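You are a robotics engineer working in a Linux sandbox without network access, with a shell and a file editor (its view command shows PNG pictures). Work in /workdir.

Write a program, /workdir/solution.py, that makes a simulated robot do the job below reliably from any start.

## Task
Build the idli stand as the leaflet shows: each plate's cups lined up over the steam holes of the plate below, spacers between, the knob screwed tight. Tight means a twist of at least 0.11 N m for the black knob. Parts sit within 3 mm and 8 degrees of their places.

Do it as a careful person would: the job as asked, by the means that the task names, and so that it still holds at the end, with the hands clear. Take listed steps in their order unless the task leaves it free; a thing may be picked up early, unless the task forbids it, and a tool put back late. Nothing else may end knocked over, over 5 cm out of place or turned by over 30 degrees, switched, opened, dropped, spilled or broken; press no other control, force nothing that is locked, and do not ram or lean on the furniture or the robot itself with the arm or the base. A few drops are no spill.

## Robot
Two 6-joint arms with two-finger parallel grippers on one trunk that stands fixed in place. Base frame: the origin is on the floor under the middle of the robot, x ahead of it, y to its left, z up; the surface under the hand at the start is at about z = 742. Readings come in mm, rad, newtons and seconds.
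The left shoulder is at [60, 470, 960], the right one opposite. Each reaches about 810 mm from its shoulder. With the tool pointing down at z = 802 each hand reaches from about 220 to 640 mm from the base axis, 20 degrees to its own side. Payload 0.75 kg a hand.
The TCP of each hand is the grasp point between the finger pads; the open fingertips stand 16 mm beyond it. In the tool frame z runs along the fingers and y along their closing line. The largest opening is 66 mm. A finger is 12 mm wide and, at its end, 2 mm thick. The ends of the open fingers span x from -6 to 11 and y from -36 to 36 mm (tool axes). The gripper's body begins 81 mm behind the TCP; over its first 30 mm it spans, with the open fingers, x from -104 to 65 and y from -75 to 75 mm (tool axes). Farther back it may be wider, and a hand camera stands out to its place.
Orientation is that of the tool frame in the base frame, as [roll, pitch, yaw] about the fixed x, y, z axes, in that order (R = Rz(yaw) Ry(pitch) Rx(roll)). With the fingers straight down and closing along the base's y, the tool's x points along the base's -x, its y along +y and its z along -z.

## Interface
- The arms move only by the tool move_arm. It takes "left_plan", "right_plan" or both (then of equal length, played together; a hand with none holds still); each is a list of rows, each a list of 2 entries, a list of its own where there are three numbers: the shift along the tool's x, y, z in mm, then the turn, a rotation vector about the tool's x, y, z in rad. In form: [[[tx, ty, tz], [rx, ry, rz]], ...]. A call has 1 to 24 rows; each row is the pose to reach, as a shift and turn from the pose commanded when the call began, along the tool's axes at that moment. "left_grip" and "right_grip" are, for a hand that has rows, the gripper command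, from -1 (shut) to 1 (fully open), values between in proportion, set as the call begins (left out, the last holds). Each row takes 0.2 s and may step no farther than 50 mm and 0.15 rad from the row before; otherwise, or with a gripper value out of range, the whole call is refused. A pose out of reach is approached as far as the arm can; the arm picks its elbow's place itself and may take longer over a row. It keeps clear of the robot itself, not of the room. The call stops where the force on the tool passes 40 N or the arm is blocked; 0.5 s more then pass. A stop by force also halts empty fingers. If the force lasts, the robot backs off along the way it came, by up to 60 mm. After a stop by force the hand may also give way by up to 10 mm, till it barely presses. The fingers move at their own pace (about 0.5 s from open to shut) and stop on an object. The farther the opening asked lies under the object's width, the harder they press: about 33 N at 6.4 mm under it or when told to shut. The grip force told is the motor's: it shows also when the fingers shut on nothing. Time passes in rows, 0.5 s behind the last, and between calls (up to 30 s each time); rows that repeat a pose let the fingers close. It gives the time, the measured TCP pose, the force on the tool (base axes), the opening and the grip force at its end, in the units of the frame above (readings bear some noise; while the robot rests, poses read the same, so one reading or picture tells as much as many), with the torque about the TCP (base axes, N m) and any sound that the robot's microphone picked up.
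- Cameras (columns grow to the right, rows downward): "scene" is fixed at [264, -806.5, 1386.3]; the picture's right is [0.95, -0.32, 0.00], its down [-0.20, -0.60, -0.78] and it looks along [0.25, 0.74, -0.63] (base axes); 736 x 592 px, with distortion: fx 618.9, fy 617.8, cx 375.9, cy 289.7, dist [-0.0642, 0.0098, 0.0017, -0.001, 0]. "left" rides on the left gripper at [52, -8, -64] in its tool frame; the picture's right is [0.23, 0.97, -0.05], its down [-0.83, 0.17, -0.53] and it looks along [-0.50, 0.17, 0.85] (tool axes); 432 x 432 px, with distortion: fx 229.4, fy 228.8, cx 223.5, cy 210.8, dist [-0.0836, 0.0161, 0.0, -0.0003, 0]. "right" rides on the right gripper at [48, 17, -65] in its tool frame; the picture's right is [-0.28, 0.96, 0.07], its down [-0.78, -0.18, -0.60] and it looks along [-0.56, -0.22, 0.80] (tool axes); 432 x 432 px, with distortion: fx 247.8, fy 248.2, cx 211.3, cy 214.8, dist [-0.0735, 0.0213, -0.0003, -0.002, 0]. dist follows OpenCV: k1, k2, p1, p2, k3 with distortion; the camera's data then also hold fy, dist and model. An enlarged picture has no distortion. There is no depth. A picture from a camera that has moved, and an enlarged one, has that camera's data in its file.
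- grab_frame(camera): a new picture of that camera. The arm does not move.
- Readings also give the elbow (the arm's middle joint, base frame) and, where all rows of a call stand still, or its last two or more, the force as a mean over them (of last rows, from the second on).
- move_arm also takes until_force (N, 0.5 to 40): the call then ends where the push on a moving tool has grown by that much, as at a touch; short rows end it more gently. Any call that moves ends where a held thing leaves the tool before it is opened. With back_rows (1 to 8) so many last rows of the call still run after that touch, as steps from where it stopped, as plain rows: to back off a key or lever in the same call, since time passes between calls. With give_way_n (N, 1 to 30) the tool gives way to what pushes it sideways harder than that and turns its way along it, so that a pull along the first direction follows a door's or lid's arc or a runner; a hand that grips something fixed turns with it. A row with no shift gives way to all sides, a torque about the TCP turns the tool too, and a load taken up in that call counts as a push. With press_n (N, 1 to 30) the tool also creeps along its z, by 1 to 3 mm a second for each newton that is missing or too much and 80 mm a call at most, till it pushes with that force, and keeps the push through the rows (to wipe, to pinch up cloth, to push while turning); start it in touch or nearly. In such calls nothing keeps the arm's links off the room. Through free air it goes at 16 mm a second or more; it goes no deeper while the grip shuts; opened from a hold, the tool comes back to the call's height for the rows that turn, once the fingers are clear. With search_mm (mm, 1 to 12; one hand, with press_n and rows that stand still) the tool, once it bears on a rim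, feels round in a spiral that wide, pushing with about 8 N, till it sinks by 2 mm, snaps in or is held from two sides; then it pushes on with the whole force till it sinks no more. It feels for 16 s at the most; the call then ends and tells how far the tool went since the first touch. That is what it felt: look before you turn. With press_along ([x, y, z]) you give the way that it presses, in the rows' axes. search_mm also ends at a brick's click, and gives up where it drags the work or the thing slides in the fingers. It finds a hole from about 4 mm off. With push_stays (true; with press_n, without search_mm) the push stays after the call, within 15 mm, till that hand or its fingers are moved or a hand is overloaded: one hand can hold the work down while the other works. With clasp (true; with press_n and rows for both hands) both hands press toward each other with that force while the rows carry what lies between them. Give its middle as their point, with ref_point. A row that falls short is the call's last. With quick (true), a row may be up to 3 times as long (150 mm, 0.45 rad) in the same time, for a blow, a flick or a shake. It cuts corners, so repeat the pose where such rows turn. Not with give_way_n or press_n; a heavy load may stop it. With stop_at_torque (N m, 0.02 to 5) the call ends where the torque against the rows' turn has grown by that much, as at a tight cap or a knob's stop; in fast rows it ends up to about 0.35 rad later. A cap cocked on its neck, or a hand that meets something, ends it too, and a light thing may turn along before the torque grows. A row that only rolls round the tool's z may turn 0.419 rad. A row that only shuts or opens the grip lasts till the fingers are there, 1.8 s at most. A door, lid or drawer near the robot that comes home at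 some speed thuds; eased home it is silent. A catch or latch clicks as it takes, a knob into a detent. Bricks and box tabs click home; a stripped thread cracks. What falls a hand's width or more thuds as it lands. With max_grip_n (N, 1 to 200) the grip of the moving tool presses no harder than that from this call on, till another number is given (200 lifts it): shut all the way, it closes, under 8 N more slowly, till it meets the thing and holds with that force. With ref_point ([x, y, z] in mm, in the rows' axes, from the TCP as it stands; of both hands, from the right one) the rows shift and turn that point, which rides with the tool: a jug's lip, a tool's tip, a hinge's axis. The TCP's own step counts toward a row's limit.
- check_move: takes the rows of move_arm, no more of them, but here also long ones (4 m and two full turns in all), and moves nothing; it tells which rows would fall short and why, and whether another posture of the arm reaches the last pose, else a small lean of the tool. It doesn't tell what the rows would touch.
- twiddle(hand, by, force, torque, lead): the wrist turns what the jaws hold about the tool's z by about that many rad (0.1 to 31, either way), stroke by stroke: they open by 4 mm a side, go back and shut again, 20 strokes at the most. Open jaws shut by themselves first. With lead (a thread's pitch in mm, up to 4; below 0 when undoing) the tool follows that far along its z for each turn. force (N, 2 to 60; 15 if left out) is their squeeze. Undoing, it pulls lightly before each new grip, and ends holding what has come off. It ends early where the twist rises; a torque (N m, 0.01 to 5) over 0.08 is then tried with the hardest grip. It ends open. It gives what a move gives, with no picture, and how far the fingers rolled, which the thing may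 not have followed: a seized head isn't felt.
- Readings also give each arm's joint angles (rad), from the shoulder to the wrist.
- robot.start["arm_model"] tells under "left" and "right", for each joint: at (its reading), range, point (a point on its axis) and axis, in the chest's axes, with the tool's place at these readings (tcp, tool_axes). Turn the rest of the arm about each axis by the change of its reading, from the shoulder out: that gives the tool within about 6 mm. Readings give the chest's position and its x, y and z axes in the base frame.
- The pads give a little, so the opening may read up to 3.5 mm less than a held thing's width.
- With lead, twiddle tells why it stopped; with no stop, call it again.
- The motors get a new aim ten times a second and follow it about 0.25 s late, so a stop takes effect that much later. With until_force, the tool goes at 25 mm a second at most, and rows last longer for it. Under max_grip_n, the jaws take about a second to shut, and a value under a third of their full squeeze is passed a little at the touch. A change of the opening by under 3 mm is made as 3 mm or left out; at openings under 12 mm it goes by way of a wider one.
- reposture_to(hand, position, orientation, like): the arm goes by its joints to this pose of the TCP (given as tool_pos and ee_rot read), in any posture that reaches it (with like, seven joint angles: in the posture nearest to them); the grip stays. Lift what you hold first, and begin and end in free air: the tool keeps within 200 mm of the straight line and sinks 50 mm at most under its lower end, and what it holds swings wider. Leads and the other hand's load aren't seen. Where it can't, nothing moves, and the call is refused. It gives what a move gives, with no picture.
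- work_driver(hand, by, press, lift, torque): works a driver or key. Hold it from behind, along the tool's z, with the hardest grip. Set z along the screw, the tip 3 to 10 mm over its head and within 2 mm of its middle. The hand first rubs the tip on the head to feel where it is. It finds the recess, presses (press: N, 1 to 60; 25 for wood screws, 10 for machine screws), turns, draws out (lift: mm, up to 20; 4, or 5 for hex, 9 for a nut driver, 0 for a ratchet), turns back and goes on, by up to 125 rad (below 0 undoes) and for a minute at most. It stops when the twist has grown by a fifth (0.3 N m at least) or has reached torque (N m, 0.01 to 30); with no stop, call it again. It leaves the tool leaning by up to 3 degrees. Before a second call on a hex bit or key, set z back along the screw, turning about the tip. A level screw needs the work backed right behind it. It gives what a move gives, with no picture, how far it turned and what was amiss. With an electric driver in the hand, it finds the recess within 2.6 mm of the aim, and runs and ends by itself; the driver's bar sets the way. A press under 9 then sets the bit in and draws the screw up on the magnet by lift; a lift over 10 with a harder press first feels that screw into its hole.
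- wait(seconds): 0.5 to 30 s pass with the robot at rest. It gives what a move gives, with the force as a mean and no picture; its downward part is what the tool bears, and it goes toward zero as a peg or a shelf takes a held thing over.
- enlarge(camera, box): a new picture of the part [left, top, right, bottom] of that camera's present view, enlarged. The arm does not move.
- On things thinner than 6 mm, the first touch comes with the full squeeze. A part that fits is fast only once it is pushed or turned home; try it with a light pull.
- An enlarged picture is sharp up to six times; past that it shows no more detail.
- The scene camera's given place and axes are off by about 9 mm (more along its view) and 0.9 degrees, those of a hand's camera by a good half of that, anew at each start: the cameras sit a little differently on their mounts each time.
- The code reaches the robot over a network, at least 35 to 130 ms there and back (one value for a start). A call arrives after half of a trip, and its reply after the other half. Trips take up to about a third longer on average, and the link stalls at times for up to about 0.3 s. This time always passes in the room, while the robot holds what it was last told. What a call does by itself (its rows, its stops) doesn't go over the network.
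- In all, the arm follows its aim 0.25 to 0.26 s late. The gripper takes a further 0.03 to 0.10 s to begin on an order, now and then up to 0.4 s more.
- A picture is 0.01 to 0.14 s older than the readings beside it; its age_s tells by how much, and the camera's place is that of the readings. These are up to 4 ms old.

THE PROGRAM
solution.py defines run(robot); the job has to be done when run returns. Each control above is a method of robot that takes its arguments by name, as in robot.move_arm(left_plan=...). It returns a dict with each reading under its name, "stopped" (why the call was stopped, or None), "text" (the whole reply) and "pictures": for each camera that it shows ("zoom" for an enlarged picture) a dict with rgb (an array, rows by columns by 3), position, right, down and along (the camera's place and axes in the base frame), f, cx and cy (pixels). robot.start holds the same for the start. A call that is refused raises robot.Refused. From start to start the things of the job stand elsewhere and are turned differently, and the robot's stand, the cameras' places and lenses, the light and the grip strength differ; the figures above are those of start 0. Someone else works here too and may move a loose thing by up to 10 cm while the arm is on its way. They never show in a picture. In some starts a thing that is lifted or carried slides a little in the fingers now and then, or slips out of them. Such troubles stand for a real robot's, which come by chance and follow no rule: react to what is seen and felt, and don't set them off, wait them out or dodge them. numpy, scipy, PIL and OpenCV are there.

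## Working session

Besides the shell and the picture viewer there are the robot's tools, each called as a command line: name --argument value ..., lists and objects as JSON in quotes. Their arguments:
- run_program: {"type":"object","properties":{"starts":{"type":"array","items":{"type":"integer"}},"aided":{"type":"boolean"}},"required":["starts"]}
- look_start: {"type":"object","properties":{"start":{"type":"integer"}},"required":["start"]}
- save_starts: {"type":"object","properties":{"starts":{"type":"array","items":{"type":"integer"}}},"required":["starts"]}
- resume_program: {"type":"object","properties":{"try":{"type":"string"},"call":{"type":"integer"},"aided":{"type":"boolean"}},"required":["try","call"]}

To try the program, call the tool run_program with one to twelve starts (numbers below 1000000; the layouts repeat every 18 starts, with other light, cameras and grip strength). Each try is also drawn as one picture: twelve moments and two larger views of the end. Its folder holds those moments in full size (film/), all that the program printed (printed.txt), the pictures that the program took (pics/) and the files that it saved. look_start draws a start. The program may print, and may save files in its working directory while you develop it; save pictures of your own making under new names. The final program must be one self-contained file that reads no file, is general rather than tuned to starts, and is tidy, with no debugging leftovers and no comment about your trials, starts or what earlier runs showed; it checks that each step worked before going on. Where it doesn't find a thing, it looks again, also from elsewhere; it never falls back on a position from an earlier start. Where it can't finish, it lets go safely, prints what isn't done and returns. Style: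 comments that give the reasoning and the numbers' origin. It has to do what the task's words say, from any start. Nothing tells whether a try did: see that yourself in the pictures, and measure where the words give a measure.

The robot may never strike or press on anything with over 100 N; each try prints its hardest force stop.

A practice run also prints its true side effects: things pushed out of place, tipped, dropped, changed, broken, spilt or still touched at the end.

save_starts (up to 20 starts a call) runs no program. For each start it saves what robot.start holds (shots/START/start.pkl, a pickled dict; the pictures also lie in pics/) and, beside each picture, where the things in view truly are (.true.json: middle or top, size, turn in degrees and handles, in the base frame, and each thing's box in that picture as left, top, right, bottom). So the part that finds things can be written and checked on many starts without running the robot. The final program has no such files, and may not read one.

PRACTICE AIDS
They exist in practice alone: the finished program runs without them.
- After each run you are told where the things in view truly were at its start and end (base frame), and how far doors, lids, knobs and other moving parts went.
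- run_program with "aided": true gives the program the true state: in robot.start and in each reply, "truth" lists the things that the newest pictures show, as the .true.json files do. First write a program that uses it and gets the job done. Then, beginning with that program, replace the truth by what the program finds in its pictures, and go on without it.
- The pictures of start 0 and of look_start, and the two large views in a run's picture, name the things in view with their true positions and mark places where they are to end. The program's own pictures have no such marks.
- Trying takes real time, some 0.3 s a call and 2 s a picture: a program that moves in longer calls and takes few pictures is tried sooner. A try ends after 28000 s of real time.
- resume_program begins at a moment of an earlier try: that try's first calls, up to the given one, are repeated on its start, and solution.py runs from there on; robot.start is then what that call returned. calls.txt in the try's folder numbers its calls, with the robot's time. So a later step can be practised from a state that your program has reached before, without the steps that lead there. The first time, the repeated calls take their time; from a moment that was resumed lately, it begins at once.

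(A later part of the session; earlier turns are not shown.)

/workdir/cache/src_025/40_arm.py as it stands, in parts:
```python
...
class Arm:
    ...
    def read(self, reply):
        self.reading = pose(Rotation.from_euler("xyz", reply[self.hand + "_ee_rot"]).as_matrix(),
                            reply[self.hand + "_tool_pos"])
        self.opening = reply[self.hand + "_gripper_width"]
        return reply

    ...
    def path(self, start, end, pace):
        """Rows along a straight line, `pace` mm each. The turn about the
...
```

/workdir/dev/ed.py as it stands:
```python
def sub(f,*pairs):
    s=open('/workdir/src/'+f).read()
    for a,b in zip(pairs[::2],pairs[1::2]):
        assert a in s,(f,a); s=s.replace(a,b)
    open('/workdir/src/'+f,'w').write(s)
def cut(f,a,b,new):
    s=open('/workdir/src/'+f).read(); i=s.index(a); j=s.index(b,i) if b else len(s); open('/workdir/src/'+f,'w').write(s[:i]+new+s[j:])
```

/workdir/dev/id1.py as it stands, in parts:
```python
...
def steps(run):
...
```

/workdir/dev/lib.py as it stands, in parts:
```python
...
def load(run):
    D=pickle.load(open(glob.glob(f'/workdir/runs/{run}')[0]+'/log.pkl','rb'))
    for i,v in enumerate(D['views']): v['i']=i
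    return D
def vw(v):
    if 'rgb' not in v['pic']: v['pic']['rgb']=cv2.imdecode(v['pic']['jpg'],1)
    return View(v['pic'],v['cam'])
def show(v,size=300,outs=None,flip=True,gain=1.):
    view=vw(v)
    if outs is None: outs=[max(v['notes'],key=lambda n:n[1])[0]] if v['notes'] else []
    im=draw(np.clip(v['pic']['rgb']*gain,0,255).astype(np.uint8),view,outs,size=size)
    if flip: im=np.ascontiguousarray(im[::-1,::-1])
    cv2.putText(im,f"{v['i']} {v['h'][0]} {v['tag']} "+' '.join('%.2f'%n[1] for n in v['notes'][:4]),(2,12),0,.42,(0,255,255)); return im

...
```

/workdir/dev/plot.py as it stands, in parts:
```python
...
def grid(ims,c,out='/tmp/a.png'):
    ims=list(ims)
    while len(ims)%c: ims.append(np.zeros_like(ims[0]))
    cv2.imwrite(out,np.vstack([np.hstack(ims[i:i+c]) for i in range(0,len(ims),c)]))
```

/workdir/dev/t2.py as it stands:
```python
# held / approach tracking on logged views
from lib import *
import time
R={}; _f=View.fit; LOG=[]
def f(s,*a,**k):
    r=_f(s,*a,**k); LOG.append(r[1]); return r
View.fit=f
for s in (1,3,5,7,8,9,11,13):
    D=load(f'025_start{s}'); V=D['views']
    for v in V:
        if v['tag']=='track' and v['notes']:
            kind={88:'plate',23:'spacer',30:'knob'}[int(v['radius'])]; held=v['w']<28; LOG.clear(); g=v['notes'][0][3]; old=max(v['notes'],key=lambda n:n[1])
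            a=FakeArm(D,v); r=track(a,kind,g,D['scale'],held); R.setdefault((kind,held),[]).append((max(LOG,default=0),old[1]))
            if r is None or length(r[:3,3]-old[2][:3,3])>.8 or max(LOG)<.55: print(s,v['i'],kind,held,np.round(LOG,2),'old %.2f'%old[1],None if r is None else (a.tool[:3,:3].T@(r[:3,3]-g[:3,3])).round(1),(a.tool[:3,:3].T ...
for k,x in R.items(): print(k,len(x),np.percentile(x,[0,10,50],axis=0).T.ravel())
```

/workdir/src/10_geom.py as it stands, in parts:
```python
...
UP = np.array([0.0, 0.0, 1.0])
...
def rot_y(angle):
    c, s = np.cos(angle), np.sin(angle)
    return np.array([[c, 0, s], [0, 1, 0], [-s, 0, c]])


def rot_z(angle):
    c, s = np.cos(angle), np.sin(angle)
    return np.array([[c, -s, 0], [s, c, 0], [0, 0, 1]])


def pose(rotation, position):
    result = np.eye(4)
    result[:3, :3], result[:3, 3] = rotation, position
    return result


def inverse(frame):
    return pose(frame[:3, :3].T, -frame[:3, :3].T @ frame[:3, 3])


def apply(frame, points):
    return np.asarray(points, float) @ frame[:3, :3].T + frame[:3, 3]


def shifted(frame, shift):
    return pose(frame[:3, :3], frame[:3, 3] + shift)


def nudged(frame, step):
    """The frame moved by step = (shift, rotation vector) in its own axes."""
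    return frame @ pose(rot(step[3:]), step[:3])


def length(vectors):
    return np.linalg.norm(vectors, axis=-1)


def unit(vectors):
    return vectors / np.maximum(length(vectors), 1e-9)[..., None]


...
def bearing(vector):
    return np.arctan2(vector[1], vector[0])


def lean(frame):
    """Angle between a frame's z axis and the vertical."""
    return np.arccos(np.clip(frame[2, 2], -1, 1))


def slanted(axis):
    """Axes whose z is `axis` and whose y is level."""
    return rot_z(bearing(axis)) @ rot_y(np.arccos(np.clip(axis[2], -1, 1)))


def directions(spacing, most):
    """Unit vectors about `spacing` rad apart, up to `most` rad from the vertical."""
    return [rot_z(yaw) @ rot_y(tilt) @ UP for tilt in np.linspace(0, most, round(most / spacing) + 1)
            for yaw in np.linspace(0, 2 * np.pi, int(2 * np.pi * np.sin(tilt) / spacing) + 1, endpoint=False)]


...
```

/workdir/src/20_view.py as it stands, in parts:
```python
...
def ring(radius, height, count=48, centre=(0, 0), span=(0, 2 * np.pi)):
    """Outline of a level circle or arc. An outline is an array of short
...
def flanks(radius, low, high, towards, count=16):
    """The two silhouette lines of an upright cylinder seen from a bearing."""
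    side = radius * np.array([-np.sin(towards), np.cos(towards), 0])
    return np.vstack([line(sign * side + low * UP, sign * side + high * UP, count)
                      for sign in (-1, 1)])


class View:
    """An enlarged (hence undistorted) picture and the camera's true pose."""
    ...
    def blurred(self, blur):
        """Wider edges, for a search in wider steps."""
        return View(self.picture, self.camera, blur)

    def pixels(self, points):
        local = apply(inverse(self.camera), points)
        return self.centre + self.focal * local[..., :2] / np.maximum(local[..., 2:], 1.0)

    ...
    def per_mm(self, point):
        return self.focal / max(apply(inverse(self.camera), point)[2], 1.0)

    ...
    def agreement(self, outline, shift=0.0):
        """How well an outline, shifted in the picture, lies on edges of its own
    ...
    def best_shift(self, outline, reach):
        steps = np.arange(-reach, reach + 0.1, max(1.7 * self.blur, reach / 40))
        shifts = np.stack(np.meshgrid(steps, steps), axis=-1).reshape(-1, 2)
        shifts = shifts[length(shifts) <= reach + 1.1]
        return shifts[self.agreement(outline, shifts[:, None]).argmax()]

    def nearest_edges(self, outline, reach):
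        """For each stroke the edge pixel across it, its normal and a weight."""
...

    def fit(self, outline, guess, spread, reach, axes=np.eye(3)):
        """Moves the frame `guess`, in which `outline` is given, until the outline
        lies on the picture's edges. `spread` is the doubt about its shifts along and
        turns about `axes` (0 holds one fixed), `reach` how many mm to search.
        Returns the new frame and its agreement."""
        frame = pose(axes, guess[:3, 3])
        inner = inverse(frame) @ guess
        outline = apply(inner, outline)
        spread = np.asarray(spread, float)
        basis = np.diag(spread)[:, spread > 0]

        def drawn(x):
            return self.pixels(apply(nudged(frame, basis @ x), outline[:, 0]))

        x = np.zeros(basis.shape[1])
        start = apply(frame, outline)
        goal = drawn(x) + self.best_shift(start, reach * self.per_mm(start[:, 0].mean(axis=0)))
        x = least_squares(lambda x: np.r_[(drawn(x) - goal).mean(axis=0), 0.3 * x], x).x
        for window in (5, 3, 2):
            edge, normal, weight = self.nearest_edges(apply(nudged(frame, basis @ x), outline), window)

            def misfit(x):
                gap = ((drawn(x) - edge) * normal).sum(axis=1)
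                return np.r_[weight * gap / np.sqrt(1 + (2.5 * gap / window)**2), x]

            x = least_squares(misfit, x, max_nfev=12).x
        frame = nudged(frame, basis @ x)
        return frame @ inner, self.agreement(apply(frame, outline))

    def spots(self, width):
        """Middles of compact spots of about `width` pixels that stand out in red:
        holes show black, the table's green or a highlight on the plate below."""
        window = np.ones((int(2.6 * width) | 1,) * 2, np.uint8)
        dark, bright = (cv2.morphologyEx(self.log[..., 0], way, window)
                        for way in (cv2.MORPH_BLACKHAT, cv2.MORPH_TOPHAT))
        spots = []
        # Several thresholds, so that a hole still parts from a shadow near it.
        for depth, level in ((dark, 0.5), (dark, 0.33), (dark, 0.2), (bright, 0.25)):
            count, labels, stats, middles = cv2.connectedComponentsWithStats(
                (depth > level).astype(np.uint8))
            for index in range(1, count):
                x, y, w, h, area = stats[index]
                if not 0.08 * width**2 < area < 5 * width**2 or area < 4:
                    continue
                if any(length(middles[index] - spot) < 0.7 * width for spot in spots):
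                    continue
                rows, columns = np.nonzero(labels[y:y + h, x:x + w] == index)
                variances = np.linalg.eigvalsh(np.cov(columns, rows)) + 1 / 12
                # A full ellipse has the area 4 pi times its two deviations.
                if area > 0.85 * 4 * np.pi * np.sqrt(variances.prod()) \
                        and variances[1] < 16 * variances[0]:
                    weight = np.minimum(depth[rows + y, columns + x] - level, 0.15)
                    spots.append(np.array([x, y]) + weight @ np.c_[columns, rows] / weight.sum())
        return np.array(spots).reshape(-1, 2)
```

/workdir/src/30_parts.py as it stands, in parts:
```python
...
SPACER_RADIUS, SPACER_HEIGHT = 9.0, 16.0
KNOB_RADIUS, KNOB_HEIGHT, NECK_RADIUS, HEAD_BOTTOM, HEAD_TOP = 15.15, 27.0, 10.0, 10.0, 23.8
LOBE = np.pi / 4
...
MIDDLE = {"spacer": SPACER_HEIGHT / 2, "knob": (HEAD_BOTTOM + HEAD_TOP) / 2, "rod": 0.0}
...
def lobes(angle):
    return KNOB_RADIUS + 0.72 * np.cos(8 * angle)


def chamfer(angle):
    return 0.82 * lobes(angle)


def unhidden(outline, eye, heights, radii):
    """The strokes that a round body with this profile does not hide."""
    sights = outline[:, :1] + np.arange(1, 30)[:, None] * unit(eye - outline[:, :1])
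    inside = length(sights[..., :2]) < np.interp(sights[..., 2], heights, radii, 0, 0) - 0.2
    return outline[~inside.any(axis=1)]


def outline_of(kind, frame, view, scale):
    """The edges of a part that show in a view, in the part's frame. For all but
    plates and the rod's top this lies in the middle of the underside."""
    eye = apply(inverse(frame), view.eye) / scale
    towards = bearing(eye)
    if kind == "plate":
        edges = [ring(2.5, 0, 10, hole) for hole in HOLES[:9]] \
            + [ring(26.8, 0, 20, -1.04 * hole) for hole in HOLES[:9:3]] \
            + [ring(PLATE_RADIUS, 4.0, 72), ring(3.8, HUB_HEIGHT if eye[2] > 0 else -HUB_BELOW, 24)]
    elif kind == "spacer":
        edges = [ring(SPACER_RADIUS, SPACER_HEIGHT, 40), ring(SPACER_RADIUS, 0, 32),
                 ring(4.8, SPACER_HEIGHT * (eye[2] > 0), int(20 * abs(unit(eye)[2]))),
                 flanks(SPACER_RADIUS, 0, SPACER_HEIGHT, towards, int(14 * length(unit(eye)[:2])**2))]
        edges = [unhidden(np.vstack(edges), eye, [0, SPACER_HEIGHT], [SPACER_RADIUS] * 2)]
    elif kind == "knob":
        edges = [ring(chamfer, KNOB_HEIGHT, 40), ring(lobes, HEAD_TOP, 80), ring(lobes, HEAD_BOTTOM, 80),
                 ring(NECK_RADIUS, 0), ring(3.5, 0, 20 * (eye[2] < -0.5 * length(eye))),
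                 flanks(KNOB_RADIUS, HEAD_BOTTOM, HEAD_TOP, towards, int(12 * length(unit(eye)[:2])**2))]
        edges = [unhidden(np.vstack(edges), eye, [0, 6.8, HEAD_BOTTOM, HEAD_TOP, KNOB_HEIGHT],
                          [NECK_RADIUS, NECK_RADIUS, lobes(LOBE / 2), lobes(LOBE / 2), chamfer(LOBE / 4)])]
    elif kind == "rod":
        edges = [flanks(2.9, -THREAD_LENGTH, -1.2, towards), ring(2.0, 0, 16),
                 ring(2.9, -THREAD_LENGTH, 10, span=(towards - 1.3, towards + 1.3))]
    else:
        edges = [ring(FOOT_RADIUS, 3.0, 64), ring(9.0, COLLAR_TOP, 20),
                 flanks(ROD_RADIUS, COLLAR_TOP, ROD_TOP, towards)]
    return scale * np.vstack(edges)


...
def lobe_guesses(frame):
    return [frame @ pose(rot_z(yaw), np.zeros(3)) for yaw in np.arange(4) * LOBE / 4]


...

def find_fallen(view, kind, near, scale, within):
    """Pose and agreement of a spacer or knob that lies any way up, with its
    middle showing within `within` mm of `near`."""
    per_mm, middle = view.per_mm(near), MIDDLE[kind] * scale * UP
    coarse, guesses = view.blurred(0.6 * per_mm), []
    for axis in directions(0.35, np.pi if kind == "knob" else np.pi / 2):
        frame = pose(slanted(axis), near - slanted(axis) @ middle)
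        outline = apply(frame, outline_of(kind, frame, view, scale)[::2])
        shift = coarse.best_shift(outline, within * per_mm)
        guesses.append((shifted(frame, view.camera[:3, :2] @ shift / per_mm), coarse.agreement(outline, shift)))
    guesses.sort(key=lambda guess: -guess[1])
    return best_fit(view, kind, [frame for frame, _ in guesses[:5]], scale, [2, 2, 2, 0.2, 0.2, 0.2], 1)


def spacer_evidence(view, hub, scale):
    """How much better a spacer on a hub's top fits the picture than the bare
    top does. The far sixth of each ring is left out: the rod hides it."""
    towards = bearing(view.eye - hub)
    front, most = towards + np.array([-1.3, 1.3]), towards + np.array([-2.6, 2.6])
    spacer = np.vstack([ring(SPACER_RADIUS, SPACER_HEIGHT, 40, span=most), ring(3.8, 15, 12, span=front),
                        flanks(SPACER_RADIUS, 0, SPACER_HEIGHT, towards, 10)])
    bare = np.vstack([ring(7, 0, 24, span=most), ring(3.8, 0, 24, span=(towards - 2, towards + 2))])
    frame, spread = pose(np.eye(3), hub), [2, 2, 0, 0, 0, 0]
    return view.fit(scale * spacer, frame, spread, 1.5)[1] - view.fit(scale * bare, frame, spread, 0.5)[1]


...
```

View /tmp/a.png

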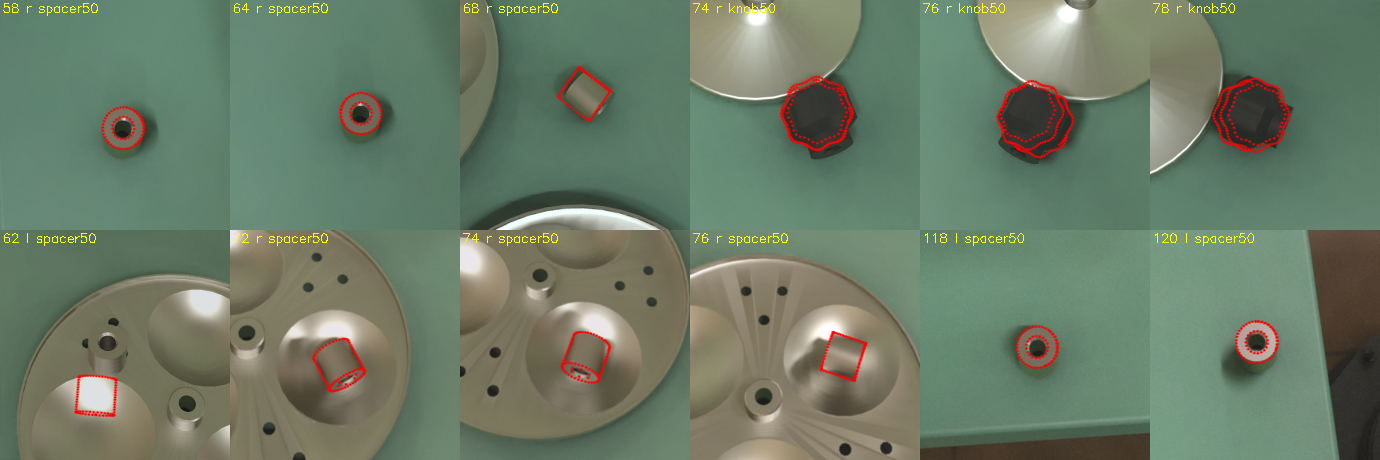

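```bash
cd /workdir/dev && cat > /tmp/e.py <<'EOF'
import sys; sys.path.insert(0,'/workdir/dev')
from ed import *
cut('20_view.py','    def fit(self','    def spots(','''    def fit(self, outline, guess, spread, reach, axes=np.eye(3)):
        return fit_outlines({self: outline}, guess, spread, reach, axes)

''')
s=open('/workdir/src/20_view.py').read()
s+='''

def fit_outlines(outlines, guess, spread, reach, axes=np.eye(3)):
    """Moves the frame `guess`, in which the outlines {view: outline} are given,
    until they lie on their pictures' edges. `spread` is the doubt about its shifts
    along and turns about `axes` (0 holds one fixed), `reach` how many mm to search
    in the first picture. Returns the new frame and its agreement."""
    frame = pose(axes, guess[:3, 3])
    inner = inverse(frame) @ guess
    basis = np.diag(spread)[:, np.greater(spread, 0)]

    def moved(x):
        return nudged(frame, basis @ x) @ inner

    def drawn(view, x):
        return view.pixels(apply(moved(x), outlines[view][:, 0]))

    def misfit(x, edges, window):
        terms = [x]
        for view, (edge, normal, weight) in edges.items():
            gap = ((drawn(view, x) - edge) * normal).sum(axis=1)
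            terms.append(weight * gap / np.sqrt(1 + (2.5 * gap / window)**2))
        return np.concatenate(terms)

    x, first = np.zeros(basis.shape[1]), next(iter(outlines))
    if reach:
        start = apply(guess, outlines[first])
        goal = drawn(first, x) + first.best_shift(start, reach * first.per_mm(start[:, 0].mean(axis=0)))
        x = least_squares(lambda x: np.r_[(drawn(first, x) - goal).mean(axis=0), 0.3 * x], x).x
    for window in (5, 3, 2):
        edges = {view: view.nearest_edges(apply(moved(x), outline), window) for view, outline in outlines.items()}
        x = least_squares(misfit, x, max_nfev=12, args=(edges, window)).x
    return moved(x), np.mean([view.agreement(apply(moved(x), outline)) for view, outline in outlines.items()])
'''
open('/workdir/src/20_view.py','w').write(s)
cut('30_parts.py','def find_fallen(','def spacer_evidence','''def find_fallen(views, kind, places, scale):
    """Pose and agreement of a spacer or knob that lies any way up, with its middle
    at one of `places`. Highlights may pass for it in one view, but not in all."""
    near, guesses = places.mean(axis=0), []
    coarse = [view.blurred(0.6 * view.per_mm(near)) for view in views]
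    shifts = [np.unique(3 * np.rint((view.pixels(places) - view.pixels(near)) / 3), axis=0, return_inverse=True)
              for view in views]
    for axis in directions(0.33, np.pi if kind == "knob" else np.pi / 2):
        # A knob lies on two of its lobes.
        axes = slanted(axis) @ rot_z(LOBE / 2)
        frame = pose(axes, near - MIDDLE[kind] * scale * axis)
        promise = sum(view.agreement(apply(frame, outline_of(kind, frame, view, scale)[::2]),
                                     distinct[:, None])[index.ravel()]
                      for view, (distinct, index) in zip(coarse, shifts))
        guesses.append((shifted(frame, places[promise.argmax()] - near), promise.max()))
    guesses = [frame for frame, _ in sorted(guesses, key=lambda guess: -guess[1])[:4]]
    if kind == "knob":
        guesses += lobe_guesses(guesses[0])[1:]
    return max((fit_outlines({view: outline_of(kind, guess, view, scale) for view in views}, guess,
                             [3, 3, 3, 0.2, 0.2, 0.2], 0) for guess in guesses), key=lambda fit: fit[1])


''')
sub('30_parts.py','''                 flanks(KNOB_RADIUS, HEAD_BOTTOM, HEAD_TOP, towards, int(12 * length(unit(eye)[:2])**2))]
''','''                 flanks(KNOB_RADIUS, HEAD_BOTTOM, HEAD_TOP, towards, int(20 * sideways)),
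                 flanks(NECK_RADIUS, 0, 6.8, towards, int(12 * sideways))]
''','int(14 * length(unit(eye)[:2])**2)','int(14 * sideways)','    towards = bearing(eye)\n','    towards, sideways = bearing(eye), 1 - unit(eye)[2]**2\n')
EOF
python /tmp/e.py; cat > t3.py <<'EOF'
from lib import *
import time
L=[]; st=np.arange(-30,31.); G=np.array(list(itertools.product(st,st,np.arange(-10,11,2.)))); G=G[length(G[:,:2])<=30]
for s in (7,9,13,5,2):
    D=load(f'026_start{s}'); V=[v for v in D['views'] if v['tag'] in('knob50','spacer50') and v['true']['centre'][2]>700]
    for i in range(0,len(V),3):
        vs=V[i:i+3]; v=vs[0]; k=v['tag'][:-2]; W=[vw(x) for x in vs]; t=time.time(); tr=v['true']; near=np.mean([x['point'] for x in vs],0)
        f,a=find_fallen(W,k,near+G,D['scale']); c=apply(f,(13.5 if k=='knob' else 8)*D['scale']*UP); t=time.time()-t
        tl=np.degrees(lean(f)); e=abs(tl-tr['tilt']); e=min(e,abs(180-tl-tr['tilt'])) if k=='spacer' else e
        P=near+G; a2=find_fallen(W,k,P[length(P[:,:2]-c[:2])>16],D['scale'])[1] if a<.75 else 0
        print(f"{k[0]}{tr['tilt']}z{tr['centre'][2]-D['table']:.0f}:{a:.2f}({a2:.2f})/dz{c[2]-tr['centre'][2]:.0f}/{e:.0f}",end='  ')
        if a<.62 or e>10: L+=[show(x,200,[apply(f,outline_of(k,f,w,D['scale']))]) for x,w in zip(vs[:2],W)]
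    print('%.1f'%t)
grid(L[:12],6)
EOF
python t3.py
```

```text
s0z8:0.85(0.00)/dz-1/0  s0z8:0.74(0.23)/dz-1/0  s90z8:0.66(0.22)/dz-0/0  k180z24:0.65(0.21)/dz-0/0  16.4
s0z7:0.89(0.00)/dz1/0  s0z7:0.85(0.00)/dz1/0  s90z7:0.70(0.34)/dz2/0  k90z13:0.40(0.21)/dz-6/86  16.2
s0z17:0.67(0.37)/dz1/0  s0z7:0.89(0.00)/dz0/0  s90z9:0.69(0.28)/dz1/0  3.4
s0z7:0.82(0.00)/dz2/1  s120z12:0.39(0.24)/dz5/27  s0z18:0.66(0.30)/dz2/1  k90z13:0.58(0.17)/dz1/0  15.2
s90z9:0.61(0.35)/dz1/0  s0z7:0.76(0.00)/dz1/1  s90z7:0.71(0.24)/dz1/0  3.3
```

View /tmp/a.png

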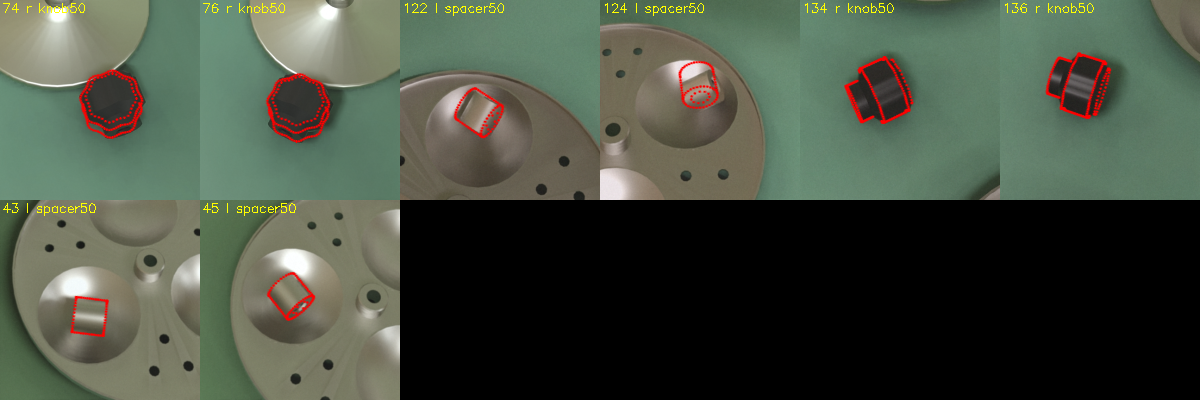

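```bash
cd /workdir/dev && cat > /tmp/e.py <<'EOF'
import sys; sys.path.insert(0,'/workdir/dev')
from ed import *
cut('30_parts.py','def unhidden(','def outline_of','''def unhidden(outline, eye, heights, radii, silhouette):
    """The strokes that a round body with this profile does not hide, or only
    those that do not have it behind them either."""
    sights = outline[:, :1] + np.arange(-30 * silhouette, 30)[:, None] * unit(eye - outline[:, :1])
    inside = length(sights[..., :2]) < np.interp(sights[..., 2], heights, radii, 0, 0) - 0.2
    return outline[~(inside & (length(sights - outline[:, :1]) > 0)).any(axis=1)]


''')
sub('30_parts.py','def outline_of(kind, frame, view, scale):','def outline_of(kind, frame, view, scale, silhouette=False):','[SPACER_RADIUS] * 2)]','[SPACER_RADIUS] * 2, silhouette)]','chamfer(LOBE / 4)])]','chamfer(LOBE / 4)], silhouette)]')
cut('30_parts.py','def find_fallen(','def spacer_evidence','''def find_fallen(views, kind, places, scale):
    """Pose and agreement of a spacer or knob that lies any way up, with its middle
    at one of `places`. Highlights may pass for it in one view, but not in all.
    The knob's inner edges are faint, so they only decide which end is which."""
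    near, middle, guesses = places.mean(axis=0), MIDDLE[kind] * scale * UP, []
    coarse = [view.blurred(0.6 * view.per_mm(near)) for view in views]
    shifts = [np.unique(3 * np.rint((view.pixels(places) - view.pixels(near)) / 3), axis=0, return_inverse=True)
              for view in views]

    def best_of(frames, silhouette):
        return max((fit_outlines({view: outline_of(kind, frame, view, scale, silhouette) for view in views},
                                 frame, [3, 3, 3, 0.2, 0.2, 0.2], 0) for frame in frames), key=lambda fit: fit[1])

    for axis in directions(0.26, np.pi if kind == "knob" else np.pi / 2):
        # A knob lies on two of its lobes.
        frame = pose(slanted(axis) @ rot_z(LOBE / 2), near - slanted(axis) @ middle)
        promise = sum(view.agreement(apply(frame, outline_of(kind, frame, view, scale, kind == "knob")[::2]),
                                     distinct[:, None])[index.ravel()]
                      for view, (distinct, index) in zip(coarse, shifts))
        guesses.append((shifted(frame, places[promise.argmax()] - near), promise.max()))
    guesses.sort(key=lambda guess: -guess[1])
    frame, _ = best_of([frame for frame, _ in guesses[:6]], kind == "knob")
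    if kind == "spacer":
        return best_of([frame], False)
    return best_of(lobe_guesses(frame) + lobe_guesses(frame @ pose(rot_y(np.pi), 2 * middle)), False)


''')
EOF
python /tmp/e.py; python t3.py
```

```text
s0z8:0.85(0.00)/dz-1/0  s0z8:0.73(0.21)/dz-1/1  s90z8:0.69(0.22)/dz-0/0  k180z24:0.58(0.18)/dz-1/3  17.3
s0z7:0.89(0.00)/dz1/0  s0z7:0.83(0.00)/dz0/0  s90z7:0.71(0.31)/dz2/0  k90z13:0.64(0.14)/dz1/0  17.1
s0z17:0.38(0.67)/dz-2/34  s0z7:0.89(0.00)/dz0/0  s90z9:0.71(0.26)/dz1/0  5.1
s0z7:0.81(0.00)/dz1/0  s120z12:0.51(0.21)/dz1/2  s0z18:0.66(0.30)/dz2/1  k90z13:0.29(0.09)/dz0/35  16.8
s90z9:0.60(0.33)/dz1/1  s0z7:0.77(0.00)/dz1/1  s90z7:0.71(0.23)/dz1/0  4.9
```

View /tmp/a.png

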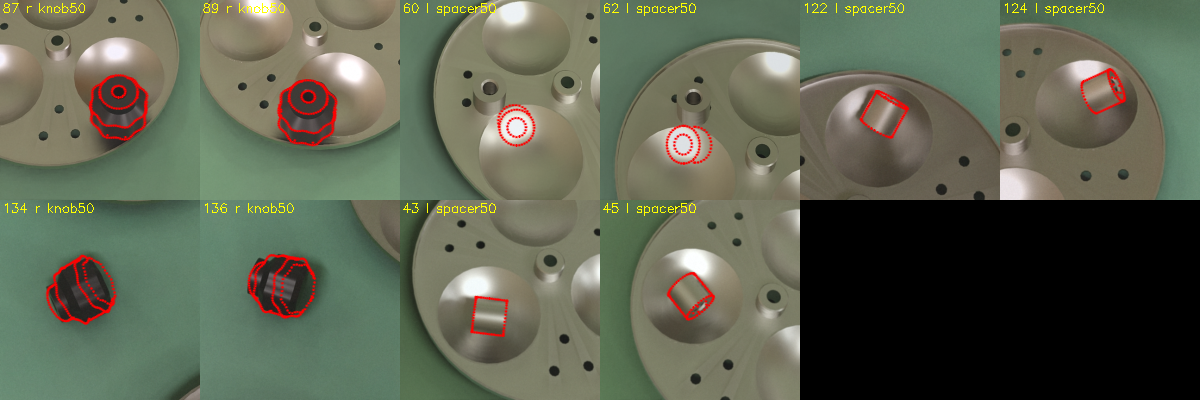

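```bash
cd /workdir/dev && cat > /tmp/e.py <<'EOF'
import sys; sys.path.insert(0,'/workdir/dev')
from ed import *
cut('30_parts.py','def unhidden(','def outline_of','''def unhidden(outline, eye, heights, radii, thinning=1):
    """The strokes that a round body with this profile does not hide. Those that
    have the body behind them as well are thinned out."""
    sights = outline[:, :1] + np.arange(-30, 31)[:, None] * unit(eye - outline[:, :1])
    inside = length(sights[..., :2]) < np.interp(sights[..., 2], heights, radii, 0, 0) - 0.2
    spared = inside[:, :30].any(axis=1) & (np.arange(len(outline)) % thinning > 0)
    return outline[~inside[:, 31:].any(axis=1) & ~spared]


''')
sub('30_parts.py','def outline_of(kind, frame, view, scale, silhouette=False):','def outline_of(kind, frame, view, scale):','[SPACER_RADIUS] * 2, silhouette)]','[SPACER_RADIUS] * 2)]','chamfer(LOBE / 4)], silhouette)]','chamfer(LOBE / 4)], 3)]',
'''        edges = [unhidden(np.vstack(edges), eye, [0, 6.8''','''        # Black on black, the inner edges are faint.
        edges = [unhidden(np.vstack(edges), eye, [0, 6.8''','ring(chamfer, KNOB_HEIGHT, 40), ring(lobes, HEAD_TOP, 80), ring(lobes, HEAD_BOTTOM, 80),','ring(chamfer, KNOB_HEIGHT, 64), ring(lobes, HEAD_TOP, 112), ring(lobes, HEAD_BOTTOM, 112),','ring(NECK_RADIUS, 0), ring(3.5, 0, 20 *','ring(NECK_RADIUS, 0, 72), ring(3.5, 0, 36 *')
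cut('30_parts.py','def find_fallen(','def spacer_evidence','''def find_fallen(views, kind, places, scale):
    """Pose and agreement of a spacer or knob that lies any way up, with its middle
    at one of `places`. Highlights may pass for it in one view, but not in all."""
    near, middle, guesses = places.mean(axis=0), MIDDLE[kind] * scale * UP, []
    coarse = [view.blurred(0.45 * view.per_mm(near)) for view in views]
    shifts = [np.unique(3 * np.rint((view.pixels(places) - view.pixels(near)) / 3), axis=0, return_inverse=True)
              for view in views]

    def best_of(frames):
        return max((fit_outlines({view: outline_of(kind, frame, view, scale) for view in views}, frame,
                                 [3, 3, 3, 0.2, 0.2, 0.2], 0) for frame in frames), key=lambda fit: fit[1])

    for axis in directions(0.26, np.pi if kind == "knob" else np.pi / 2):
        # A knob lies on two of its lobes.
        frame = pose(slanted(axis) @ rot_z(LOBE / 2), near - slanted(axis) @ middle)
        promise = sum(view.agreement(apply(frame, outline_of(kind, frame, view, scale)[::2]),
                                     distinct[:, None])[index.ravel()]
                      for view, (distinct, index) in zip(coarse, shifts))
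        guesses.append((shifted(frame, places[promise.argmax()] - near), promise.max()))
    frame, _ = best_of(frame for frame, _ in sorted(guesses, key=lambda guess: -guess[1])[:8])
    return best_of(lobe_guesses(frame) if kind == "knob" else [frame])


''')
sub('20_view.py','''        """Wider edges, for a search in wider steps."""
        return View(self.picture, self.camera, blur)
''','''        """Wider edges, for a search in wider steps. Soft shading, which would
        then pass for edges too, is taken out."""
        view = View(self.picture, self.camera, blur)
        for image in (view.light, view.redness):
            image -= cv2.GaussianBlur(image, (0, 0), 2 * blur)
        return view
''')
EOF
python /tmp/e.py; python t3.py & python t2.py | grep -E "knob|^\(|^5 165" > /tmp/o2; wait; cat /tmp/o2
```

```text
s0z8:0.85(0.00)/dz-1/0  s0z8:0.73(0.21)/dz-1/1  s90z8:0.68(0.21)/dz-0/0  k180z24:0.69(0.20)/dz-0/0  24.3
s0z7:0.89(0.00)/dz1/0  s0z7:0.85(0.00)/dz1/0  s90z7:0.71(0.21)/dz2/0  k90z13:0.65(0.18)/dz1/0  25.2
s0z17:0.67(0.36)/dz1/0  s0z7:0.89(0.00)/dz0/0  s90z9:0.71(0.28)/dz1/0  5.0
s0z7:0.81(0.00)/dz2/1  s120z12:0.51(0.26)/dz1/2  s0z18:0.66(0.28)/dz2/1  k90z13:0.38(0.12)/dz1/16  24.4
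s90z9:0.61(0.38)/dz1/0  s0z7:0.77(0.00)/dz1/1  s90z7:0.70(0.22)/dz1/0  5.3
5 165 plate True [0.23 0.59 0.61 0.58 0.61] old 0.18 [2.5 0.1 5.6] [ 1.7 -0.8  3.3] [-1.  0. -2.]
8 243 knob True [0.57 0.57 0.56 0.44 0.57] old 0.35 [ 0.9 -0.1  2.8] [0.7 0.5 0.7] [0. 2. 1.]
('plate', False) 34 [0.73 0.79 0.89 0.72 0.77 0.9 ]
('plate', True) 88 [0.47 0.61 0.75 0.18 0.6  0.76]
('spacer', False) 30 [0.   0.78 0.85 0.02 0.82 0.88]
('spacer', True) 56 [0.57 0.68 0.82 0.64 0.75 0.85]
('knob', False) 12 [0.68 0.71 0.83 0.73 0.78 0.89]
('knob', True) 24 [0.55 0.57 0.69 0.35 0.48 0.74]
```

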